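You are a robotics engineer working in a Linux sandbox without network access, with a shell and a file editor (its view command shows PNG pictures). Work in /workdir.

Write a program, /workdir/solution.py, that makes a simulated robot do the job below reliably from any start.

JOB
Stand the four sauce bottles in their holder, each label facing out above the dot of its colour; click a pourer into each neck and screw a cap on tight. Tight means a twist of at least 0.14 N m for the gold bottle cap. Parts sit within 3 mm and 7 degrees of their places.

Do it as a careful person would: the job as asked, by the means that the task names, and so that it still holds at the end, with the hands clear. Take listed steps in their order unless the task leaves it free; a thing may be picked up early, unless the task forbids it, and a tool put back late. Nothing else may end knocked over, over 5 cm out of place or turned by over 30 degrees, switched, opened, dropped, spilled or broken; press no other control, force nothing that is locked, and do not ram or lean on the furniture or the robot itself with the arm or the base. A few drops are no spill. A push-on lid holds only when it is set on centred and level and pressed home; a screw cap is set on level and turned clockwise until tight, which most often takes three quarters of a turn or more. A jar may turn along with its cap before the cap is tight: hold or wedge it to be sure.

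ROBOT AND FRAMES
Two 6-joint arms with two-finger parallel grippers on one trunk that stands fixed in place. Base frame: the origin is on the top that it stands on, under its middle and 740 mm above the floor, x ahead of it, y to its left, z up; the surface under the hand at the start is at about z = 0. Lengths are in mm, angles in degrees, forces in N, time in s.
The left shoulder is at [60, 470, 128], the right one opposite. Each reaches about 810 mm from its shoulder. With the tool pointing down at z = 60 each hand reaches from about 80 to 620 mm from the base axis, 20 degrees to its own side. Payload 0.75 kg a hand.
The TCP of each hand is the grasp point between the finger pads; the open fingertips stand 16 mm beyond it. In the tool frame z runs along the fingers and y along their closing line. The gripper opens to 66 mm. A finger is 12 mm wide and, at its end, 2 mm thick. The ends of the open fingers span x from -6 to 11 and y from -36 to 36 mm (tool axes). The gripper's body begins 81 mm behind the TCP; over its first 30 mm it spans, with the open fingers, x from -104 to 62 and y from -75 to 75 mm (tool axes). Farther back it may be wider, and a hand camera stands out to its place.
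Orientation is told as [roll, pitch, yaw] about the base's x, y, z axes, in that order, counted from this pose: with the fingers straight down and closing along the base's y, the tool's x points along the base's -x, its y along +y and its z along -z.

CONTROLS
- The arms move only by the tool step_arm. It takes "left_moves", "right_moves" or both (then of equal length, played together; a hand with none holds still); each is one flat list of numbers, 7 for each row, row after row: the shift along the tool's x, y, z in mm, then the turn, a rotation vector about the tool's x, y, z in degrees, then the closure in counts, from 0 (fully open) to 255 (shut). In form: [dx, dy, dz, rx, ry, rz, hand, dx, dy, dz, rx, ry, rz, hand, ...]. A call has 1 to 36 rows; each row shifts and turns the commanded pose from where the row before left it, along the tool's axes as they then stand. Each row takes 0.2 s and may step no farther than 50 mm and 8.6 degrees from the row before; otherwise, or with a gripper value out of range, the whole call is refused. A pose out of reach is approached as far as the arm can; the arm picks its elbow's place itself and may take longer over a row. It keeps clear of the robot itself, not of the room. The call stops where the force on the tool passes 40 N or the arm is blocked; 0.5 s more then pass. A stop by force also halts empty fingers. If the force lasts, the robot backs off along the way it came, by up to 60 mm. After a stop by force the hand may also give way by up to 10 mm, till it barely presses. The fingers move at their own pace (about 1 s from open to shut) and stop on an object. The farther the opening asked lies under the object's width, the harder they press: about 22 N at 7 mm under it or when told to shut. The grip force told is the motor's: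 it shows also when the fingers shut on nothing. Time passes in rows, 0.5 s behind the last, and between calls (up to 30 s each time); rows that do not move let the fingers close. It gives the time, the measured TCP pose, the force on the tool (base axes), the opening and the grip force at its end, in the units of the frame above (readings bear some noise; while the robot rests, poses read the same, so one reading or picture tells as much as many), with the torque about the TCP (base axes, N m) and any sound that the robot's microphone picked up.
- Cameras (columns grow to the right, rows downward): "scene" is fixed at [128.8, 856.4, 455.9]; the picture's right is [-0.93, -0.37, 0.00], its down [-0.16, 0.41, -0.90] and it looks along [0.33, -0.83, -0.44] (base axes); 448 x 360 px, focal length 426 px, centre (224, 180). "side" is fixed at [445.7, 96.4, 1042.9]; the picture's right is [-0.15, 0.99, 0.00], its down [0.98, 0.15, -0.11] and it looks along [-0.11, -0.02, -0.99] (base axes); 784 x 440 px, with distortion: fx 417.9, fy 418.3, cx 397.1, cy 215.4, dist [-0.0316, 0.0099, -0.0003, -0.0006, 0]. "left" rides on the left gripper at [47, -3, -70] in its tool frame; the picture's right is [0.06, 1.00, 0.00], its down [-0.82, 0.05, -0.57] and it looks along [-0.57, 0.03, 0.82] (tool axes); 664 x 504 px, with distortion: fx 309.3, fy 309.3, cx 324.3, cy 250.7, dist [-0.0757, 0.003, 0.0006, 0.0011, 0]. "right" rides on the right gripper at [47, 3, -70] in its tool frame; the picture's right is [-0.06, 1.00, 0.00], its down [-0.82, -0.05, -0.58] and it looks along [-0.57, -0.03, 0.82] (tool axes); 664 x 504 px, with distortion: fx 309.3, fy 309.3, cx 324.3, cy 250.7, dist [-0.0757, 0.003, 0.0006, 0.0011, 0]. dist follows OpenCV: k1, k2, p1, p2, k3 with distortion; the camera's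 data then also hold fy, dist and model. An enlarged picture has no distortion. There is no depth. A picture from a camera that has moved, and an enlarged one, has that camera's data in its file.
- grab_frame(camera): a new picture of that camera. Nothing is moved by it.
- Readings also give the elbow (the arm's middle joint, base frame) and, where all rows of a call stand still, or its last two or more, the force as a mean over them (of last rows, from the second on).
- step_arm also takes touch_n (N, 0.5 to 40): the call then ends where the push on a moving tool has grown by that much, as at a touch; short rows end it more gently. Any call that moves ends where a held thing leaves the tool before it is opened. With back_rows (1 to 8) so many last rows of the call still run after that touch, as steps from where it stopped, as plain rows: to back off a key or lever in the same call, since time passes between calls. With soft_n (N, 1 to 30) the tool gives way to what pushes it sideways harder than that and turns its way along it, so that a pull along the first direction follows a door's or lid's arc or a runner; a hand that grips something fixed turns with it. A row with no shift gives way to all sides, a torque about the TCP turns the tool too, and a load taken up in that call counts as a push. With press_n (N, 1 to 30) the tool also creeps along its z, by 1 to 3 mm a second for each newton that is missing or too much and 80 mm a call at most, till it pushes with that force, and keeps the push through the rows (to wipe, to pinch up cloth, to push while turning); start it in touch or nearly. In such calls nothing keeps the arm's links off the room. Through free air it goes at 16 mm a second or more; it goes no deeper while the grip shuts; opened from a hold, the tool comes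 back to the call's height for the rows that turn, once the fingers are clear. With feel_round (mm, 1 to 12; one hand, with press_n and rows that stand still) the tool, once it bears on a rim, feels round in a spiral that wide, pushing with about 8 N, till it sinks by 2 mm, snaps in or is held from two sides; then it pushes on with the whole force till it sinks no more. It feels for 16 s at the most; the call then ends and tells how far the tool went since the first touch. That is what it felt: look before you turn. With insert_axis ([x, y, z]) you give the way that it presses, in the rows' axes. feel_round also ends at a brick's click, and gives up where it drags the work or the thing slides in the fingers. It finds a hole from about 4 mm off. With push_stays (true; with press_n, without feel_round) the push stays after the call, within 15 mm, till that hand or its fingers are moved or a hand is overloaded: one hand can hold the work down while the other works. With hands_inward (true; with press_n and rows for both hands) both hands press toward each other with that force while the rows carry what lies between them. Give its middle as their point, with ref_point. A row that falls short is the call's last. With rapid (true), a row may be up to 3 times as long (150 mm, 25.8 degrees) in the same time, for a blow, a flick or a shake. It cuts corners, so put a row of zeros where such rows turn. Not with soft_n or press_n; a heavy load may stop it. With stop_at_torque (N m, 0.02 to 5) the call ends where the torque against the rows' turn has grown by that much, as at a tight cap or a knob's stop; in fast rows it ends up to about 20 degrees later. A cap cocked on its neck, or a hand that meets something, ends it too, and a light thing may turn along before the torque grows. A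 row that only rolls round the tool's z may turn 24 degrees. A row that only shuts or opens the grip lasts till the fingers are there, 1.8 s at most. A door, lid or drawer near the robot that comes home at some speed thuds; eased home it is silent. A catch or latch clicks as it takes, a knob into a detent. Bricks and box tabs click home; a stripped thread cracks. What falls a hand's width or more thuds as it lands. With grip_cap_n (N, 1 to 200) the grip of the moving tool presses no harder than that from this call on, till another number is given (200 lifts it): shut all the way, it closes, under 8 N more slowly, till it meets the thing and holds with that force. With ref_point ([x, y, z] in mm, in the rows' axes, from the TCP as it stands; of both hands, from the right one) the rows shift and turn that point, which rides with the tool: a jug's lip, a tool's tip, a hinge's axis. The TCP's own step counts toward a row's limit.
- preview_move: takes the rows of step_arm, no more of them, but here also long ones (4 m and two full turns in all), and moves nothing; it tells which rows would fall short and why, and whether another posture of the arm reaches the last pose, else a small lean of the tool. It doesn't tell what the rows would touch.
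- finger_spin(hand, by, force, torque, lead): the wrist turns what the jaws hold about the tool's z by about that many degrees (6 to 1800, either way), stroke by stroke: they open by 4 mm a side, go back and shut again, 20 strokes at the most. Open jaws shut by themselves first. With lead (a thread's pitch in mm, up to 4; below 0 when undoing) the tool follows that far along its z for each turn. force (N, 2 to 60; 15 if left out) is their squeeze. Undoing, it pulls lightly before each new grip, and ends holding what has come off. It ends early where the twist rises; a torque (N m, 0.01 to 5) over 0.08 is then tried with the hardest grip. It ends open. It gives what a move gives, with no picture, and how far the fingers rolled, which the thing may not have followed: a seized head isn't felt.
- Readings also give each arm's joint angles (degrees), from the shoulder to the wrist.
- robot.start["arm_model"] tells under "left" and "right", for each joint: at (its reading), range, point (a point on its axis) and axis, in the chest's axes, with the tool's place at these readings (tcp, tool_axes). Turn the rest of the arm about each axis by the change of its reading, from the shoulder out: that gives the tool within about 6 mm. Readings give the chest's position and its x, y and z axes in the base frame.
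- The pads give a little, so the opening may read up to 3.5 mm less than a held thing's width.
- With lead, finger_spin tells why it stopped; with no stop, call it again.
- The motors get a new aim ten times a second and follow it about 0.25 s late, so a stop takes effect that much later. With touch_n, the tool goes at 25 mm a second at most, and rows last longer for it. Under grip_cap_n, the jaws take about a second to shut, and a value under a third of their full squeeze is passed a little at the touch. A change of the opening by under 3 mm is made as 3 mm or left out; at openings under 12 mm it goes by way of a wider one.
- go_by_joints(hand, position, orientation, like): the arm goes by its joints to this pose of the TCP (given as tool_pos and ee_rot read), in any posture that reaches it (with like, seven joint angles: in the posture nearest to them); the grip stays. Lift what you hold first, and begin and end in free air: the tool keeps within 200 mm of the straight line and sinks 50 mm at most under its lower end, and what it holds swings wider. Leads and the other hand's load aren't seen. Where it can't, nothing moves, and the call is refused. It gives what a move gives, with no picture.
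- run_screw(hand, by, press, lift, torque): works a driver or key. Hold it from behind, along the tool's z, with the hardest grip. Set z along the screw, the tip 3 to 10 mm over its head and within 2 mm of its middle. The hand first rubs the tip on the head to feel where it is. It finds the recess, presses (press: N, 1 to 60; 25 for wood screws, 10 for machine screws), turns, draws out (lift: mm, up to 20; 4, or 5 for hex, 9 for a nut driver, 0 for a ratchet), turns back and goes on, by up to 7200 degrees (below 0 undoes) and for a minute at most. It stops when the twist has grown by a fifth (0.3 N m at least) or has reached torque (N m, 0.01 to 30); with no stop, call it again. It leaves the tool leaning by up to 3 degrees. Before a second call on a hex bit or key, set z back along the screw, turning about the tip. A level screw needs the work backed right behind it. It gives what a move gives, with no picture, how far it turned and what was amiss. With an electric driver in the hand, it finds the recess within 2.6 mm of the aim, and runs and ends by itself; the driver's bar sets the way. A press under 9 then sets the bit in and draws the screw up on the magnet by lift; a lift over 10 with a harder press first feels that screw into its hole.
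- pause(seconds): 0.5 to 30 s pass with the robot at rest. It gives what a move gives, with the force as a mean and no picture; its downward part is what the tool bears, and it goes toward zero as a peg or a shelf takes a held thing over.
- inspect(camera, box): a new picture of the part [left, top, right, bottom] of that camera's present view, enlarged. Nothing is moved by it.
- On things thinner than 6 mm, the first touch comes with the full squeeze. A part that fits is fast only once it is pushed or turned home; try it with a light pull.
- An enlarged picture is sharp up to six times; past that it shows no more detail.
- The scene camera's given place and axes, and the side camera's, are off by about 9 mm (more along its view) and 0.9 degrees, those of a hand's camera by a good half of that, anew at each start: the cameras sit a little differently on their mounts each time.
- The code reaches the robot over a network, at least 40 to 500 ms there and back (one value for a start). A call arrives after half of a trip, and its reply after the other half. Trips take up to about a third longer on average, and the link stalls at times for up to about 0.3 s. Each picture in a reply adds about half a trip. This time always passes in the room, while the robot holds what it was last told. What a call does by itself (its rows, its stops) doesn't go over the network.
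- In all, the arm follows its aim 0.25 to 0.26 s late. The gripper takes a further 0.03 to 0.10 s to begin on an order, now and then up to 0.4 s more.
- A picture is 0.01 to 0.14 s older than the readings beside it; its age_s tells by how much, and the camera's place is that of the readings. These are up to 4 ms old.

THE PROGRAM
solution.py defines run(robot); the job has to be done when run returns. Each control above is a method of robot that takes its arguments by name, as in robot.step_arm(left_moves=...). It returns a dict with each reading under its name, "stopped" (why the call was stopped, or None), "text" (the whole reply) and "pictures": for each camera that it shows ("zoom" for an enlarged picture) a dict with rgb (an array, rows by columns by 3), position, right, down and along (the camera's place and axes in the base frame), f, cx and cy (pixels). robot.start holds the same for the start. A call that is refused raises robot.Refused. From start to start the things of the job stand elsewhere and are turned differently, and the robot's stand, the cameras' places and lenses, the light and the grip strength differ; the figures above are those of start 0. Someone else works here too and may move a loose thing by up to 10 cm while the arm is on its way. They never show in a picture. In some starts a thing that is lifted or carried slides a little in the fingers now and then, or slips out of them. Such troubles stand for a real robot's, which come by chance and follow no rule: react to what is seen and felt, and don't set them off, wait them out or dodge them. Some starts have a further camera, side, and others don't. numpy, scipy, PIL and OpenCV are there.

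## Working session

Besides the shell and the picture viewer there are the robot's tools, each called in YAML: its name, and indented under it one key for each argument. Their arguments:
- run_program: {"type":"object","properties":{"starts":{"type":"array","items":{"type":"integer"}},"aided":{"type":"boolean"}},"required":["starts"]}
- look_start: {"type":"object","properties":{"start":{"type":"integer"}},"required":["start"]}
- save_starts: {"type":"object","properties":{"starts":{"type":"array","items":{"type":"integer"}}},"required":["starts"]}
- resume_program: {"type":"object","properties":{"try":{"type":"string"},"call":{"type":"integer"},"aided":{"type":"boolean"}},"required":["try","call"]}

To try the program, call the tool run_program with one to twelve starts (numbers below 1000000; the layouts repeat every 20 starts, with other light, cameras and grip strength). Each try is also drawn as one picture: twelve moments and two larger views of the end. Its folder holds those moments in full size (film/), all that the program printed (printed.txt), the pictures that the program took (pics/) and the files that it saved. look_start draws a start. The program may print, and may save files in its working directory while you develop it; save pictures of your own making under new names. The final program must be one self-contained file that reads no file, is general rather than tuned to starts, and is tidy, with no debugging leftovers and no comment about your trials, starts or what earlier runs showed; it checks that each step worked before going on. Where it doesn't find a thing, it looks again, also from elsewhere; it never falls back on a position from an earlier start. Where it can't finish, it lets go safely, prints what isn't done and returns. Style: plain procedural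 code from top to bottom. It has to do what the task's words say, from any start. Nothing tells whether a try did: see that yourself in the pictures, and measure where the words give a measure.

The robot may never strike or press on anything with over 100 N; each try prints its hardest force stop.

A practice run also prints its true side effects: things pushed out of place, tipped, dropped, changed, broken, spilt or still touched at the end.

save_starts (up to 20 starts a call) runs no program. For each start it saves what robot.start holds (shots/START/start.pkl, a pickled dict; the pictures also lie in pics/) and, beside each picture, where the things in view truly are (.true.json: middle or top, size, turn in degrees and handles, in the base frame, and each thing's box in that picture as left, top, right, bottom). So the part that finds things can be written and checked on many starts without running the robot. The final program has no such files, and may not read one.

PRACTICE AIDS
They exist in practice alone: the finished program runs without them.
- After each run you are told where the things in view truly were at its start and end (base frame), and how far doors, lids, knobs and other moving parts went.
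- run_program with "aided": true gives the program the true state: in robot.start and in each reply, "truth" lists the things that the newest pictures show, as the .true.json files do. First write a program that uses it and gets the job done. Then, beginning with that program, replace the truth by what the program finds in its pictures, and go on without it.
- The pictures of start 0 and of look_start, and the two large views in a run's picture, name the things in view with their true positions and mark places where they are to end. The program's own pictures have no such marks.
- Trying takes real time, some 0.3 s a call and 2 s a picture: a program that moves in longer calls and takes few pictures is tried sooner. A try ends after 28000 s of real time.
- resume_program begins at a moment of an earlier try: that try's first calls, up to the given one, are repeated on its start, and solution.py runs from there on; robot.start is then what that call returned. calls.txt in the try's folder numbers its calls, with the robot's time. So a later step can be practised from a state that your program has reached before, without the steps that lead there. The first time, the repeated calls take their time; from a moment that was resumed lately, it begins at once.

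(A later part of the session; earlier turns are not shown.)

```bash
cd /workdir; wc -l src/*.py; cat src/f_job.py
```

```text
  143 src/a_base.py
  295 src/b_pic.py
  370 src/c_move.py
  159 src/d1_fit.py
  253 src/d2_see.py
  234 src/e_plan.py
  603 src/f_job.py
 2057 total


# ---------------------------------------------------------------- keeping track

def on_holder(job, thing):
    return thing.kind in SEATS and gap_to(job.holder, np.r_[thing.p[:2], 0][None])[0] < 0


def loose_parts(job, kind):
    fitted = [slot.parts[kind] for slot in job.slots if kind in slot.parts]
    return [thing for thing in job.things if thing.kind == kind and not any(thing is other for other in fitted)]


def shift_holder(job, p, yaw):
    """Give the holder a new pose; what stands in it goes along."""
    holder, carried = job.holder, [arm.load for arm in job.arms]
    for thing in job.things:
        if on_holder(job, thing) and not any(thing is other for other in carried):
            thing.p, thing.yaw = p + about_z(yaw - holder.yaw) @ (thing.p - holder.p), thing.yaw + yaw - holder.yaw
    holder.p, holder.yaw = p, yaw


def locate(job, view, thing, reach, rise=0.):
    """Correct a thing's pose from a view."""
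    if thing is job.holder:
        fit = fit_outline(view, holder_outline, thing.p * [1, 1, 0], about_z(thing.yaw),
                          [reach, reach, 2, .005, .005, .05], (12, 8, 5, 3, 2, 2))
        if fit and fit.count > 35:
            unseen = fit.R[:, 0] * (np.sum(abs(fit.points[:, 1]) < POCKET_HALF - 1) < 8)
            return shift_holder(job, fit.p - unseen * (unseen @ (fit.p - thing.p)),
                                thing.yaw + wrap(bearing(fit.R[:, 0]) - thing.yaw))
    elif thing.kind not in SEATS:
        scores, places = fit_silhouettes(view, thing.upright, thing.p + UP * thing.height, reach, [(thing.yaw, thing.tilt)])
        if scores[0] > .3:
            thing.p = places[0] - UP * thing.height
            return None
    else:
        fit = seek_part(view, thing.kind, thing.p, reach, rise)
        if fit:
            thing.p = fit.p
            if thing.kind == 'bottle' and not on_holder(job, thing):
                turned = wrap(bottle_yaw([view], fit.p) - thing.yaw, np.pi / 2)
                thing.yaw += turned
                if abs(turned) > 15 * DEG and label_is_known(thing):
                    thing.faces, thing.tint = np.zeros(4), None
                    raise Trouble('a bottle has been turned')
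            return None
    raise Lost(f'a {thing.kind} is not where it was')


def locate_neighbours(job, view, thing):
    for other in job.things:
        if other.kind in SEATS and other is not thing and not on_holder(job, other) and apart(other.p, thing.p) < 140:
            fit = seek_part(view, other.kind, other.p, 10)
            if fit and fit.score > .7:
                other.p = fit.p


def lacks(job, kind):
    return sum(thing.kind in (kind, 'fallen ' + kind) for thing in job.things) < len(POCKETS)


def add_parts(job, views, known):
    """List the parts that these views show; whatever is not plainly one of the known ones is examined closely."""
    def wanted(kind, p):
        return lacks(job, kind) and room_for(p[None] + 5 * UP, job.things) > SHAPES[kind][0][0] / 2

    places = likely_places(views)
    for value, kind, p in places:
        part = wanted(kind, p) and confirm_part(views, kind, p)
        if part and part.score * value > .3 and wanted(kind, part.p):
            twins = [old for old in known if old.kind == kind and apart(old.p, part.p) < 8]
            if twins and kind == 'bottle' and abs(wrap(part.yaw - twins[0].yaw, np.pi / 2)) < 8 * DEG:
                part.yaw, part.faces, part.tint = twins[0].yaw, twins[0].faces, twins[0].tint
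            if twins or not job.slots:
                job.things.append(part)
    looks = 0
    guesses = [(tell_rest(steepest(views, p + 20 * UP), kind, p, 24)[0], value, kind, p)
               for value, kind, p in places if wanted(kind, p)]
    for score, value, kind, p in sorted(guesses, key=lambda guess: -guess[0] * guess[1]):
        if score > .5 and wanted(kind, p) and looks < 8:
            part, looks = examine(job, kind, p), looks + 1
            if part and wanted(kind, part.p):
                job.things.append(part)


def take_stock(job, views):
    """List the loose parts anew from pictures of the whole table; looks again from elsewhere if some are missing."""
    loose = [thing for kind in SEATS for thing in loose_parts(job, kind) + loose_parts(job, 'fallen ' + kind)
             if not (on_holder(job, thing) and confirm_part(views, kind, thing.p))]
    job.things = [thing for thing in job.things if not any(thing is other for other in loose)]
    known = [thing for thing in loose if thing is not job.handled]
    add_parts(job, views, known)
    if any(lacks(job, kind) for kind in SEATS):
        add_parts(job, [hide_fingers(view) for view in scan(job, .4)], known)


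def look_over(job):
    """Find the holder and the loose parts again."""
    views = [hide_fingers(view) for view in scan(job)]
    fits = spot_holder(views, .04, 60)
    if fits:
        turned = np.median([wrap(bearing(fit.R[:, 0]) - job.holder.yaw, np.pi) for fit in fits])
        shift_holder(job, np.median([fit.p for fit in fits], 0) * [1, 1, 0], job.holder.yaw + turned)
    take_stock(job, views)


# ---------------------------------------------------------------- taking and leaving

PAD = np.array([3., 0., 11.])


def holds(arm):
    return arm.widths[0] < arm.width < arm.widths[1]


def load_pose(arm):
    p, R = tool_pose(arm)
    return p + R @ arm.grip.p, bearing((R @ arm.grip.R)[:, 0])


def load_tilt(arm):
    return np.arccos(min((tool_pose(arm)[1] @ arm.grip.R)[2, 2], 1))


def measure_load(arm, view):
    """Correct the pose of the held part in the hand from a view; tells whether it was seen."""
    kind, grip, (p, R) = arm.load.kind, arm.grip, tool_pose(arm)
    if not holds(arm):
        raise Lost(f'a {kind} has slipped out of the fingers')
    own = about_y(np.arctan2(grip.R[0, 2], grip.R[2, 2]))
    foot = own.T @ (grip.p - PAD)
    fit = kind in SEATS and seek_held(view, kind, p + R @ PAD, R @ own, foot, 5 if kind == 'pourer' else 14)
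    if fit:
        arm.grip = Record(p=R.T @ (fit.p + fit.R @ foot - p), R=R.T @ fit.R @ own.T @ grip.R)
    return bool(fit)


def close_in(arm, thing, grip, yaw):
    """From just above a thing, put the fingers round it and shut them."""
    at, R = hand_pose(grip, thing.p, yaw)
    move_to(arm, at, R)
    if np.linalg.norm(trim(arm, PAD, at + R @ PAD, 1.2, 1.5 if thing.kind == 'pourer' else 3)) > 8:
        raise Trouble(f'the hand does not get to a {thing.kind}')
    set_opening(arm, 0)
    arm.widths = HOLDS[thing.kind].widths
    if not holds(arm):
        raise Lost(f'the fingers missed a {thing.kind}')
    p, actual = tool_pose(arm)
    swung, shift = about_y(turn_vector(actual.T @ R)[1]), actual.T @ (at + R @ PAD - p) - PAD
    arm.grip = Record(p=PAD + shift * [1, 0, 1] + swung @ (grip.p - PAD), R=swung @ grip.R)


def pick_up(job, way):
    arm, thing, hold = way.arm, way.thing, HOLDS[way.thing.kind]

    def yaw():
        return way.yaw if thing.round else thing.yaw

    job.handled = thing
    make_way(job, arm)
    arm.opening = 66.
    travel(job, arm, way_down(arm, way.grip, thing.p, yaw(), hold.far))
    view = hide_fingers(snap(arm))
    locate(job, view, thing, 18)
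    locate_neighbours(job, view, thing)
    if rate_grip(job, arm, thing.kind, way.grip, thing.p, yaw(), [thing]) == np.inf:
        raise Trouble(f'there is no room for the hand at a {thing.kind}')
    at, R = hand_pose(way.grip, thing.p, yaw())
    arm.opening = hold.opening
    move_to(arm, at - R[:, 2] * hold.near, R, FAST / 2)
    locate(job, hide_fingers(snap(arm), arm.width), thing, 6, 2.5)
    close_in(arm, thing, way.grip, yaw())
    arm.load = thing


def carry_to(job, arm, p, yaw, height):
    """Bring the held thing to this height above a place."""
    travel(job, arm, way_down(arm, arm.grip, p + UP * height, yaw) or way_down(arm, arm.grip, p, yaw, height))


def lower_to(arm, p, yaw, free=True):
    move_to(arm, *hand_pose(arm.grip, p, yaw), free=free)


def let_go(arm, opening, pushing=True):
    """Open the fingers and withdraw; a pushing hand draws back a little at once, so that it does not sink."""
    if arm.load is not None:
        arm.load.p, arm.load.yaw = load_pose(arm)
    arm.load, arm.opening = None, opening
    begin = [-6 if arm.command is None else -4] if pushing else [0, 0, 0]
    step(arm, [[0, 0, back, 0, 0, 0] for back in (*begin, 0, 0, 0, 0, -16, -16)])
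    arm.command = None


def set_down(job, arm, spot, yaw):
    thing = arm.load
    carry_to(job, arm, spot, yaw, 35)
    measure_load(arm, snap(arm))
    lower_to(arm, spot + 12 * UP, yaw)
    lower_to(arm, spot - UP, yaw, free=False)
    let_go(arm, HOLDS[thing.kind].opening)
    thing.p[2] = 0
    rise(arm)
    if not label_is_known(thing):
        thing.tint = None


def relay(job, things, takers, keep_clear=()):
    """Set the first of these things that can be fetched down where one of its takers can grip it from straight above."""
    for thing, arms in zip(things, takers):
        plan = plan_relay(job, thing, arms, keep_clear)
        if plan:
            pick_up(job, plan[0])
            return set_down(job, plan[0].arm, *plan[1:])
    raise Lost(f'no way was found to fetch a {things[0].kind}')


def raise_part(job, way, grip, spot, yaw):
    """Put a fallen part down anew; how it then rests has to be seen."""
    job.lost = True
    pick_up(job, way)
    arm = way.arm
    change = arm.grip.R @ way.grip.R.T
    arm.grip = Record(p=arm.grip.p + change @ (grip.p - way.grip.p), R=change @ grip.R)
    set_down(job, arm, spot, yaw)


def move_holder(job, way, stations):
    """Carry the empty holder through these stations, or slide a filled one by a bottle.

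    The hand then eases off, so as not to leave that bottle wedged in its pocket.
    """
    arm, holder, turned = way.arm, job.holder, stations[-1].yaw - job.holder.yaw
    pick_up(job, way)
    job.home = job.home or make_thing('holder', holder.p, holder.yaw)
    if holder.kind == 'holder':
        for station, height in [(station, 6) for station in [holder] + stations] + [(stations[-1], -1)]:
            lower_to(arm, station.p + height * UP, station.yaw, free=False)
    else:
        for station in stations:
            start = tool_pose(arm)[0]
            lower_to(arm, station.p, station.yaw, free=False)
        p, R = tool_pose(arm)
        move_to(arm, p + 7 * unit((start - p) * [1, 1, 0]), about_z(np.clip(-turned / 4, -4 * DEG, 4 * DEG)) @ R, free=False)
    arm.load = None
    shift_holder(job, *load_pose(arm))
    let_go(arm, HOLDS[holder.kind].opening)
    rise(arm)
    locate(job, hide_fingers(snap(arm), arm.width), holder, 12)


def bring_holder_in_reach(job):
    """Move the holder, if need be, to where a hand can turn over each slot."""
    stations = plan_holder(job)
    if not stations:
        return
    for thing in in_the_way(job, stations):
        relay(job, [thing], [job.arms], stations)
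    way = plan_holder_grip(job, stations[-1])
    if way is None:
        raise Trouble('no way was found to move the holder')
    move_holder(job, way, stations)
    if holder_slack(job) < 3:
        raise Trouble('the holder is still out of reach')


def holder_is_displaced(job):
    return job.home is not None and (apart(job.holder.p, job.home.p) > 42 or abs(wrap(job.holder.yaw - job.home.yaw)) > 26 * DEG)


def put_holder_back(job):
    """Slide the full holder back, and see that each cap is still straight above its pocket."""
    move_holder(job, *plan_return(job))
    if holder_is_displaced(job):
        raise Trouble('the holder is not back')
    for slot in job.slots:
        place = slot_place(job, slot, 'cap')
        view = look_down(job, arms_for(job, slot)[0], place + 16 * UP, 200, ROUND_FROM_FRONT)
        fit = view and seek_part(view, 'cap', place, 5)
        if view and not (fit and apart(fit.p, place) < 6.5):
            raise Trouble('a bottle leans in its pocket')


# ---------------------------------------------------------------- the three steps

# How far a cap goes down in a turn, and about how many turns it takes.
PITCH, THREAD_TURNS = 3., 3.


def sight_pocket(job, arm, slot):
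    """Carry a bottle to beside its pocket, where it does not hide the holder, and see where the pocket is."""
    seat, yaw = slot_place(job, slot, 'bottle'), job.holder.yaw

    def worth(p):
        path = way_down(arm, arm.grip, p, yaw, 140)
        return min(slack(arm, p), room_along(job, arm, path, arm.width)) + 3 * apart(p, seat) if path else -np.inf

    across = hand_pose(arm.grip, seat, yaw)[1][:, 1]
    carry_to(job, arm, max((seat + side * across for side in (75, -75, 45, -45)), key=worth), yaw, 140)
    view = snap(arm)
    measure_load(arm, view)
    locate(job, view, job.holder, 10)
    return slot_place(job, slot, 'bottle')


def stands_over(arm, seat):
    """How high the held part stands over its seat; infinite if it is askew or cannot be seen."""
    upright = measure_load(arm, snap(arm)) and load_tilt(arm) < 8 * DEG
    return load_pose(arm)[0][2] - seat[2] if upright else np.inf


def sink_bottle(job, arm, seat):
    """Lower a bottle into its pocket, feeling round for it if it stays on the rim; tells whether it went in."""
    carry_to(job, arm, seat, job.holder.yaw, 80)
    lower_to(arm, seat + 36 * UP, job.holder.yaw)
    measure_load(arm, snap(arm))
    trim(arm, arm.grip.p, seat + 34 * UP, 1, 5)
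    lower_to(arm, seat - 2 * UP, job.holder.yaw, free=False)
    height = stands_over(arm, seat)
    if 6 < height < np.inf:
        step(arm, np.zeros((10, 6)), press_n=12, feel_round=4)
        height = stands_over(arm, seat)
    return height < 6


def stand_bottle(job, way, slot):
    arm, bottle = way.arm, way.thing
    pick_up(job, way)
    if not sink_bottle(job, arm, sight_pocket(job, arm, slot)):
        raise Lost('a bottle does not go into its pocket')
    seat = slot_place(job, slot, 'bottle')
    let_go(arm, 54)
    rise(arm)
    bottle.p = seat
    locate(job, hide_fingers(snap(arm), arm.width), bottle, 6)
    bottle.faces = np.array([.25, 0, 0, 0])
    read_label(job, bottle)
    if abs(wrap(bottle.yaw - job.holder.yaw)) > 40 * DEG:
        raise Trouble('a label does not face out')
    if tint_misses(bottle).argmin() != slot.colour:
        raise Trouble('a bottle is not of its dot\'s colour')
    bottle.p, bottle.yaw = seat, job.holder.yaw
    slot.parts['bottle'] = bottle


def unwound_yaw(arm, p):
    """The hand's yaw over a place at which the wrist has its longest clockwise turn ahead."""
    return inverse(arm, np.r_[p[:2], 150], downward(0))[5] - arm.joint_errors[5] + 160 * DEG


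def hold_over(job, arm, base, height):
    """Centre the held part this high above its seat on another part; gives the seat and the yaw."""
    yaw, outward = unwound_yaw(arm, base.p), heading(bearing(base.p - arm.shoulder))
    rise_to_seat = UP * (SEATS[arm.load.kind] - SEATS[base.kind])
    carry_to(job, arm, base.p + rise_to_seat - 24 * outward, yaw, 50)
    view = snap(arm)
    measure_load(arm, view)
    locate(job, view, base, 14, 2)
    seat = base.p + rise_to_seat
    lower_to(arm, seat + 42 * UP, yaw)
    lower_to(arm, seat + height * UP, yaw)
    measure_load(arm, snap(arm))
    trim(arm, arm.grip.p, seat + height * UP, .7, 2.5)
    return seat, yaw


def take_hold(arm, part):
    """Shut the fingers on a pourer or cap that sits on its bottle."""
    close_in(arm, part, make_grip(part.kind), bearing(tool_pose(arm)[1][:, 0]))


def press_till_click(arm):
    return any('snap' in str(step(arm, np.zeros((10, 6)), press_n=force, feel_round=3).get('heard')) for force in (20, 28))


def set_pourer_in(job, way, slot):
    arm = way.arm
    pick_up(job, way)
    for _ in range(2):
        seat, _ = hold_over(job, arm, slot.parts['bottle'], 14)
        slot.clicked = press_till_click(arm)
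        if slot.clicked or holds(arm) and tool_pose(arm)[0][2] < SEATS['pourer'] + way.grip.p[2] + 2:
            way.thing.p = np.r_[seat[:2], SEATS['pourer']]
            slot.parts['pourer'], arm.load = way.thing, None
            return click_home(job, arm, slot)
    raise Trouble('a pourer does not go into its neck')


def click_home(job, arm, slot):
    """Let go of a pourer in its neck and see that it is home; one that has not clicked is taken anew and pressed again."""
    pourer = slot.parts['pourer']
    for _ in range(3):
        let_go(arm, 40)
        find_command(arm)
        locate(job, hide_fingers(snap(arm), arm.width), pourer, 8, 8)
        if slot.clicked and pourer.p[2] < SEATS['pourer'] + 4:
            return
        take_hold(arm, pourer)
        slot.clicked = press_till_click(arm) or slot.clicked
    raise Trouble('a pourer does not click home')


def roll(arm, angle, rate, lead=0., **options):
    """Turn the hand about its own axis, rate at most in a row, going lead along it for each turn."""
    count = int(np.clip(np.ceil(abs(angle) / rate), 1, 36))
    reply = step(arm, [[0, 0, lead * angle / count / (2 * np.pi), 0, 0, angle / count / DEG]] * count, **options)
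    arm.command = None
    return reply


def twist(arm):
    """One clockwise stroke with a cap in the fingers; tells whether the cap then stands a firm twist."""
    reply = roll(arm, 152 * DEG - arm.q[5], 9 * DEG, PITCH, stop_at_torque=.25)
    torques = [reply[arm.name + '_ft_torque'][2]]
    if reply['stopped'] or torques[0] > .17:
        while len(torques) < 4 and max(torques) < .3:
            torques.append(step(arm, [[0, 0, 0, 0, 0, 2]] * 2 + [[0] * 6] * 2)[arm.name + '_ft_torque'][2])
        roll(arm, -3 * DEG, 3 * DEG)
    return max(torques) > .21


def leave_cap(job, arm, slot, doubt):
    """Let go of a cap, unwind the wrist above it and see where the cap is; its height is known to within doubt.

    The fingers open wide before they rise, as a cap can cling to one of them and take its bottle along.
    """
    cap = slot.parts['cap']
    cap.p = np.r_[load_pose(arm)[0][:2], cap_home(slot) + PITCH * max(THREAD_TURNS - slot.turns, 0)]
    let_go(arm, 64, pushing=False)
    roll(arm, -160 * DEG - arm.q[5], 23 * DEG)
    find_command(arm)
    locate(job, hide_fingers(snap(arm), arm.width), cap, 6, doubt)


def cap_home(slot):
    return slot.parts['pourer'].p[2] + SEATS['cap'] - SEATS['pourer']


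def set_cap_on(job, way, slot):
    arm = way.arm
    pick_up(job, way)
    seat, yaw = hold_over(job, arm, slot.parts['pourer'], 20)
    lower_to(arm, seat + 7 * UP, yaw, free=False)
    way.thing.p, slot.turns = seat + 7 * UP, 0.
    slot.parts['cap'], arm.load = way.thing, None
    screw_tight(job, arm, slot)


def screw_tight(job, arm, slot):
    """Turn a cap stroke by stroke till it is tight; one that binds early and high is cocked, and is turned back."""
    cap = slot.parts['cap']
    for _ in range(9):
        start = arm.q[5]
        tight = twist(arm)
        slot.turns += (arm.q[5] - start) / (2 * np.pi)
        early = tight and slot.turns < THREAD_TURNS - 1
        leave_cap(job, arm, slot, 9 if early else 1.5)
        if tight and not (early and cap.p[2] > cap_home(slot) + 3):
            return
        if tight:
            roll(arm, 150 * DEG - arm.q[5], 23 * DEG)
            find_command(arm)
            take_hold(arm, cap)
            roll(arm, -160 * DEG - arm.q[5], 12 * DEG, PITCH)
            slot.turns = max(slot.turns - .85, 0)
            leave_cap(job, arm, slot, 9)
        take_hold(arm, cap)
    raise Trouble('a cap does not come tight')


def resume(job, kind, slot):
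    """Go on with a pourer or cap that was left on its bottle, if it is still there."""
    part = slot.parts[kind]
    arm = max(job.arms, key=lambda arm: slack(arm, part.p))
    make_way(job, arm)
    arm.opening = 64.
    travel(job, arm, way_down(arm, make_grip(kind), part.p, unwound_yaw(arm, part.p), 40))
    fit = seek_part(hide_fingers(snap(arm), arm.width), kind, part.p, 10, 5)
    if not fit or fit.score < CLEAR_MATCH[kind]:
        job.handled = slot.parts.pop(kind)
        part.p = part.p * [1, 1, 0]
        raise Lost(f'a {kind} has come off its bottle')
    part.p = fit.p
    take_hold(arm, part)
    (screw_tight if kind == 'cap' else click_home)(job, arm, slot)


# ---------------------------------------------------------------- the job

STEPS = {'bottle': stand_bottle, 'pourer': set_pourer_in, 'cap': set_cap_on}
# How many troubles are borne, and how many things are moved at most, for each kind of part.
PATIENCE, MOST_ROUNDS = 8, 36


def pair_up(job, kind, slots):
    """Which loose part may go to which of these slots."""
    parts = loose_parts(job, kind)
    if kind != 'bottle':
        return list(product(parts, slots))
    for bottle in parts:
        if bottle.tint is None:
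            read_label(job, bottle)
    parts = [bottle for bottle in parts if bottle.tint is not None]
    return min((list(zip(parts, order)) for order in permutations(slots, len(parts))), default=[],
               key=lambda pairs: sum(tint_misses(bottle)[slot.colour] for bottle, slot in pairs))


def advance(job, kind, slots):
    """Fit a part of this kind at one of these slots, or bring one nearer."""
    if holder_slack(job) < 0:
        return bring_holder_in_reach(job)
    for slot in slots:
        if kind in slot.parts:
            resume(job, kind, slot)
            return slot.done.append(kind)
    for thing in job.things:
        plan = thing.kind.startswith('fallen') and plan_raising(job, thing)
        if plan:
            return raise_part(job, *plan)
    pairs = pair_up(job, kind, slots)
    if not pairs:
        raise Lost(f'no {kind} was found')
    options = [(plan_direct(job, part, slot), slot) for part, slot in pairs if kind != 'bottle' or label_is_known(part)]
    options = [(way, slot) for way, slot in options if way]
    if not options:
        pairs.sort(key=lambda pair: min(apart(pair[0].p, arm.shoulder) for arm in arms_for(job, pair[1])))
        return relay(job, [part for part, _ in pairs], [arms_for(job, slot) for _, slot in pairs])
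    way, slot = min(options, key=lambda option: option[0].cost + apart(option[0].thing.p, option[0].arm.shoulder) / 80)
    STEPS[kind](job, way, slot)
    return slot.done.append(kind)


def free_hands(job):
    """Set down what a hand still holds, and lift both hands clear."""
    for arm in job.arms:
        if arm.load is not None and arm.load is not job.holder and holds(arm):
            choice = job, arm, arm.load, arm.grip, *free_spots(job, arm.load, [arm])
            found = plan_spot(*choice) or plan_spot(*choice, cramped=True)
            if found:
                set_down(job, arm, *found)
        if arm.opening == 0:
            let_go(arm, min(arm.width + 16, 66))
        rise(arm)


def persist(job, action, *arguments):
    """Do an action; after a trouble get ready to try again. Tells whether it went well."""
    try:
        if job.unsettled:
            free_hands(job)
        if job.lost:
            look_over(job)
        job.unsettled = job.lost = False
        action(job, *arguments)
        return True
    except Exception as trouble:
        job.troubles.append(str(trouble))
        for arm in job.arms:
            arm.failed.append(arm.q)
        dropped = any(arm.load is not None and not holds(arm) for arm in job.arms)
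        job.unsettled, job.lost = True, job.lost or dropped or isinstance(trouble, Lost)
        return False


def insist(job, action):
    return any(persist(job, action) for _ in range(3))


def get_bearings(job):
    job.things = [make_thing('post', (0, 0, 0))] + [make_thing('shoulder', arm.shoulder * [1, 1, 0]) for arm in job.arms]
    views = [hide_fingers(view) for view in survey(job)]
    job.things += spot_leaflet(views[:12]) + spot_walls(views[:12])
    take_stock(job, views[:12])
    read_dots(job, views)


def park_both(job):
    for arm in job.arms:
        arm.opening = 66.
        park(job, arm)


def run(robot):
    arms = [make_arm(robot, 'left', 1), make_arm(robot, 'right', -1)]
    job = Record(arms=arms, things=[], slots=[], troubles=[], handled=None, home=None, unsettled=False, lost=False)
    if insist(job, get_bearings):
        insist(job, bring_holder_in_reach)
    for level, kind in enumerate(STEPS):
        limit = len(job.troubles) + PATIENCE
        for _ in range(MOST_ROUNDS):
            slots = [slot for slot in job.slots if len(slot.done) == level]
            if slots and len(job.troubles) < limit:
                persist(job, advance, kind, slots)
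    undone = [f'the {kind} at the {COLOURS[slot.colour]} dot' for slot in job.slots for kind in STEPS if kind not in slot.done]
    if holder_is_displaced(job) and (undone or not insist(job, put_holder_back)):
        undone.append('putting the holder back')
    job.lost = False
    insist(job, park_both)
    if undone or not job.slots:
        print('Not done:', ', '.join(undone) or 'everything', '- troubles:', '; '.join(job.troubles) or 'none')
    else:
        print('Done: four bottles stand in the holder, with pourers clicked in and caps tight.')
```

```bash
cd /workdir; cat src/d2_see.py
```

```text
# ---------------------------------------------------------------- finding the parts

def spot_leaflet(views):
    """The leaflet tent, by the white front of its footprint."""
    plan, best = votes(views, 2, is_white) - votes(views, 2, is_table), (.6, None, None)
    for yaw in np.arange(-45, 46, 1.5) * DEG:
        x, y = stencil(85, CELL, yaw)
        inner, outer = ((x > -rim) & (x < 100) & (abs(y) < LEAFLET_HALF + rim) for rim in (0, 18))
        score = stands_out(plan, inner & ((x < 18) | (abs(y) > LEAFLET_HALF - 18)), outer & ~inner)
        if score.max() > best[0]:
            best = score.max(), GRID.reshape(-1, 3)[score.argmax()], yaw
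    return [] if best[1] is None else [make_thing('leaflet', *best[1:])]


def spot_walls(views):
    """Bounds for the hands: the table's far edge, and a little way beyond either side."""
    table = votes(views, 0, is_table) > .6
    return [make_thing('wall', heading(yaw) * (np.percentile((table * (GRID @ heading(yaw))).max(axis), 80) + beyond + 200), yaw)
            for yaw, axis, beyond in ((0, 0, 0), (np.pi / 2, 1, 80), (-np.pi / 2, 1, 80))]


def steepest(views, point):
    return sorted((view for view in views if shows(view, point)), key=lambda view: apart(view.p, point))[:3]


def confirm_part(views, kind, p):
    """The part that stands near p, if one of the steepest views shows its outline."""
    views = steepest(views, p + UP * SHAPES[kind][-1][3])
    fits = [fit for fit in (seek_part(view, kind, p, 15) for view in views) if fit and fit.score > CLEAR_MATCH[kind]]
    if not fits:
        return None
    fit = max(fits, key=lambda fit: fit.score - apart(fit.view.p, p) / 1000)
    part = make_thing(kind, fit.p, bottle_yaw(views, fit.p) if kind == 'bottle' else 0.)
    part.score = fit.score
    return part


def likely_places(views):
    """The score, kind and place of whatever may be a part, the likeliest first.

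    A part is where no view sees through to the table and many views show its colour.
    """
    def solid(*heights):
        return np.min([np.clip(1 - votes(views, height, is_table) / .5, 0, 1) for height in heights], 0)

    radius = np.hypot(*stencil(22, CELL))
    within = (GRID[..., 0] > 40) & (abs(GRID[..., 1]) < 610) & (np.hypot(GRID[..., 0] - 60, abs(GRID[..., 1]) - 470) < 760)
    plans = [('bottle', solid(25, 50, 75), 17, 33, 45), ('bottle', solid(12, 32), 17, 54, 66),
             ('cap', np.minimum(votes(views, 12, is_gold), votes(views, 26, is_gold)) * solid(16), 13, 22, 30),
             ('pourer', votes(views, 11, is_white) * solid(11), 11, 17, 24)]
    places = []
    for kind, plan, core, near, far in plans:
        score = cv2.GaussianBlur(stands_out(plan, radius < core, (radius > near) & (radius < far)), (0, 0), .8)
        peaks = (score >= cv2.dilate(score, (radius < near).astype('u1'))) & (score > .2) & within
        places += [(value, kind, p) for value, p in zip(score[peaks], GRID[peaks])]
    return sorted(places, key=lambda place: -place[0])


# ---------------------------------------------------------------- fallen parts

# What shows of each part, as round or square sections about its middle: half width, power, bottom, top.
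BODIES = {'bottle': [(19, 6, -47, 24), (13, 2, 37, 52)], 'cap': [(16.3, 2, -16, 16)],
          'pourer': [(9.2, 2, -11.5, -2.5), (13, 2, -2.5, -.5), (5.9, 2, -.5, 11.5)]}
# The tilts in degrees at which each part can rest, with the height of its middle.
RESTS = {'bottle': {0: 52., 90: 21.5}, 'cap': {0: 16., 90: 16.3, 180: 16.},
         'pourer': {0: 11.5, 63: 12.5, 117: 11., 180: 11.5}}


def silhouette(kind, R, distance, cell):
    """The cells that a part covers, seen from this far along z."""
    mask = np.zeros((91, 91), 'u1')
    for half, power, low, high in BODIES[kind]:
        points = np.vstack([contour(half, power, 24)[0] + UP * height for height in (low, high)]) @ R.T
        flat = points[:, 1::-1] * distance / (distance - points[:, 2:]) / cell + 45
        cv2.fillConvexPoly(mask, cv2.convexHull((16 * flat).astype('i4')), 1, shift=4)
    return mask


def fit_silhouettes(view, kind, middle, reach, poses):
    """For each yaw and tilt, how well a part's silhouette stands out from the table, and where on the line of sight."""
    cell, axes = SHAPES[kind][-1][3] / 50, swing(UP, unit(view.p - middle))
    x, y = stencil(45 + int(reach / cell), cell)
    grid = middle + np.dstack([x, y, 0 * x]) @ axes.T
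    rgb = sample(view.rgb, project(view, grid))
    plan, scores, places = np.where(np.isfinite(rgb[..., 1]), ~is_table(rgb), .5), [], []
    for yaw, tilt in poses:
        inner = silhouette(kind, axes.T @ about_z(yaw) @ about_y(tilt * DEG), np.linalg.norm(view.p - middle), cell)
        score = stands_out(plan, inner > 0, cv2.dilate(inner, np.ones((11, 11), 'u1')) > 0)[45:-45, 45:-45]
        scores.append(score.max())
        places.append(grid[45:-45, 45:-45].reshape(-1, 3)[score.argmax()])
    return np.array(scores), np.array(places)


def shows_hole(view, kind, p):
    """How clearly a view shows the hole at the upper end of a pourer or cap that stands near p."""
    hole = circle(3.3, 23, 20, DIM) if kind == 'pourer' else circle(13.6, 32, 40, DIM)
    places = p * [1, 1, 0] + np.array(list(product(np.arange(-5, 6) / 2, np.arange(-5, 6) / 2, (0,))))
    return match(shrunk(view, p), lambda eye: [hole], places, np.eye(3)).max()


def ribbing(view, middle, yaw):
    """How ribbed the half of a lying cap is that points toward yaw."""
    angles = np.linspace(-.9, .9, 70)[:, None, None]
    strip = 16.3 * (np.cos(angles) * UP + np.sin(angles) * heading(yaw + np.pi / 2)) + np.outer(range(6, 12), heading(yaw))
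    shade = np.log(sample(view.rgb, project(view, middle + strip))[..., 1])
    return np.nan_to_num(abs(np.diff(shade.mean(1), 2)).mean())


def tell_rest(views, kind, p, step):
    """How well the best pose for a part near p fits these views, and its place, yaw (to step degrees) and tilt."""
    if not views:
        return 0., p, 0., 0
    middle, size = p + UP * min(RESTS[kind].values()), SHAPES[kind][-1][3]
    poses = [(yaw * DEG, tilt) for tilt in RESTS[kind] for yaw in range(0, 360 if tilt % 180 else 90, max(step, 23 * (tilt % 180 == 0)))]
    fits = [fit_silhouettes(view, kind, middle, 10 + size / 4, poses) for view in views]
    scores = np.mean([fit[0] for fit in fits], 0)
    yaw, tilt = poses[scores.argmax()]
    rays = [fit[1][scores.argmax()] - view.p for fit, view in zip(fits, views)]
    middles = [view.p + ray * (RESTS[kind][tilt] - view.p[2]) / ray[2] for ray, view in zip(rays, views)]
    if kind != 'bottle':
        if np.mean([shows_hole(view, kind, middle) for view, middle in zip(views, middles)]) > .5:
            tilt = 180 if kind == 'cap' else 0
        elif tilt % 180 == 0:
            tilt = 0 if kind == 'cap' else 180
        elif kind == 'cap':
            yaw = max(yaw, yaw + np.pi, key=lambda yaw: sum(ribbing(*seen, yaw) for seen in zip(views, middles)))
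    return scores.max(), np.mean(middles, 0) * [1, 1, 0], yaw, tilt


def examine(job, kind, p):
    """Look closely at a place from three sides; gives the part that stands or lies there, or None."""
    arm = min(job.arms, key=lambda arm: apart(arm.shoulder, p))
    views = [look_down(job, arm, p + UP * 20, 290, ROUND_FROM_FRONT, aside, slant, 1.3 * SHAPES[kind][-1][3])
             for aside, slant in ((-.7, 0), (0, .7), (.7, 0))]
    views = [view for view in views if view]
    score, p, yaw, tilt = tell_rest(views, kind, p, 6)
    if score < .6:
        return None
    if tilt == 0:
        return confirm_part(views, kind, p)
    part = make_thing('fallen ' + kind, p, yaw)
    part.upright, part.tilt, part.height, part.round = kind, tilt, RESTS[kind][tilt], tilt == 180
    return part


# ---------------------------------------------------------------- colours and labels

COLOURS = ('brown', 'red', 'yellow', 'blue')
# For each colour: the sauce's red and blue tint against the table, and the way its dot's red, green and blue differ from the wood's.
SAUCE_TINTS = np.array([[.45, -.05], [1.1, .15], [.35, -1.35], [.15, .5]])
DOT_CONTRASTS = unit(np.array([[-.38, -.42, -.26], [.17, -.58, -.19], [.31, .36, -.41], [-.94, -.41, .49]]))


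def sharpness(job, eye, point, out, spare):
    """How well an upright face at this point shows from an eye, in pixels for each mm of its height."""
    return 309 * max((eye - point) @ out, 0) / np.sum((eye - point) ** 2) * in_sight(job, eye, point[None], spare)


def weigh_dot(job, views, dot, out, look_closer):
    """How much of each colour a dot on the holder's side shows; a closer picture may be added to the views for it."""
    patch = dot + np.array([np.cross(UP, out) * along + UP * height
                            for along, height in product((-3, 0, 3, -20, -17, 17, 20), (-2, 0, 2))])

    def worth(eye):
        return sharpness(job, eye, dot, out, job.holder)

    def quality(view):
        return worth(view.p) * view.f[0] / 309 * shows(view, patch)

    if look_closer and max(map(quality, views)) < .2:
        views.extend(filter(None, [look_sideways(job, dot, 110, worth)]))
    shown = [np.log(sample(view.rgb, project(view, patch)[None])[0]) for view in views if quality(view) > .12]
    contrasts = [np.median(colours[:9], 0) - np.median(colours[9:], 0) for colours in shown]
    return DOT_CONTRASTS @ np.median(contrasts, 0) if shown else np.zeros(4)


def read_dots(job, views):
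    """Turn the holder's yaw so that its dots are on its -y side, and give each slot its colour."""
    holder = job.holder
    for look_closer, yaw in product((False, True), (holder.yaw, holder.yaw + np.pi)):
        out = heading(yaw - np.pi / 2)
        weights = np.array([weigh_dot(job, views, holder.p + heading(yaw) * x + out * HOLDER_HALF[1] + UP * 16, out, look_closer)
                            for x in POCKETS])
        seen = weights.max(1) > .2
        if len(set(weights[seen].argmax(1))) == seen.sum() >= 4 - look_closer:
            holder.yaw = yaw
            order = max(permutations(range(4)), key=lambda order: weights[range(4), order].sum())
            job.slots = [Record(x=x, colour=colour, parts={}, done=[]) for x, colour in zip(POCKETS, order)]
            return
    raise Trouble('the dots on the holder could not be read')


def bottle_faces(bottle):
    """The middle and the outward direction of each face, beginning with its -y side."""
    return [(bottle.p + out * 21.5 + UP * 53, out) for out in (heading(bottle.yaw + k * np.pi / 2) for k in (-1, 0, 1, 2))]


def weigh_faces(job, view, bottle):
    """Add to each face what this view tells for its bearing the label: lines of print, or none."""
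    down, across = stencil(50, .5)
    for k, (middle, out) in enumerate(bottle_faces(bottle)):
        if sharpness(job, view.p, middle, out, bottle) > .2:
            face = sample(view.rgb, project(view, middle - UP * down[..., None] + np.cross(UP, out) * across[..., None]))
            fine, coarse = (cv2.GaussianBlur(face[:, 32:69, 1].mean(1), (1, 0), 0, sigmaY=size).ravel() for size in (1.5, 4))
            bottle.faces[k] += np.nan_to_num(np.clip(np.log10(np.std((fine - coarse)[12:-8]) / .018), -.6, .6))


def sauce_tint(view, p):
    """The red and blue tint of the most colourful part of a bottle."""
    across = unit(np.cross(UP, view.p - p))
    points = p + np.array([across * side + UP * height for side, height in product(range(-14, 15, 2), range(20, 72, 2))])
    tint = np.column_stack(tints(sample(view.rgb, project(view, points)[None])[0]))
    strength = np.linalg.norm(tint, axis=1)
    return np.median(tint[strength >= np.nanpercentile(strength, 75)], 0)


def tint_misses(bottle):
    """How far a bottle's tint is from that of each colour."""
    return np.linalg.norm(bottle.tint - SAUCE_TINTS, axis=1)


def label_is_known(bottle):
    return np.diff(np.sort(bottle.faces))[-1] > .3


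def read_label(job, bottle):
    """Look at a bottle from the side till it is clear which face bears the label, as far as it can be seen there.

    The bottle's yaw is then turned to put the label on its -y side.
    """
    eyes, misses = [], 0

    def worth(eye):
        shown = [sharpness(job, eye, middle, out, bottle) for (middle, out), weight
                 in zip(bottle_faces(bottle), bottle.faces) if weight > bottle.faces.max() - .2]
        return sum(min(value, .5) for value in shown if value > .25) * all(apart(eye, old) > 70 for old in eyes)

    while not label_is_known(bottle) and len(eyes) < 5:
        view = look_sideways(job, bottle.p + UP * 55, 68, worth)
        if view is None:
            break
        eyes.append(view.p)
        fit = seek_part(view, 'bottle', bottle.p, 14)
        misses += fit is None
        if misses == 2:
            raise Lost('a bottle is not where it was')
        if fit and shows(view, fit.p + UP * 45):
            bottle.p, bottle.tint = fit.p, sauce_tint(view, fit.p)
            weigh_faces(job, view, bottle)
    face = bottle.faces.argmax()
    bottle.yaw, bottle.faces = bottle.yaw + face * np.pi / 2, np.roll(bottle.faces, -face)
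```

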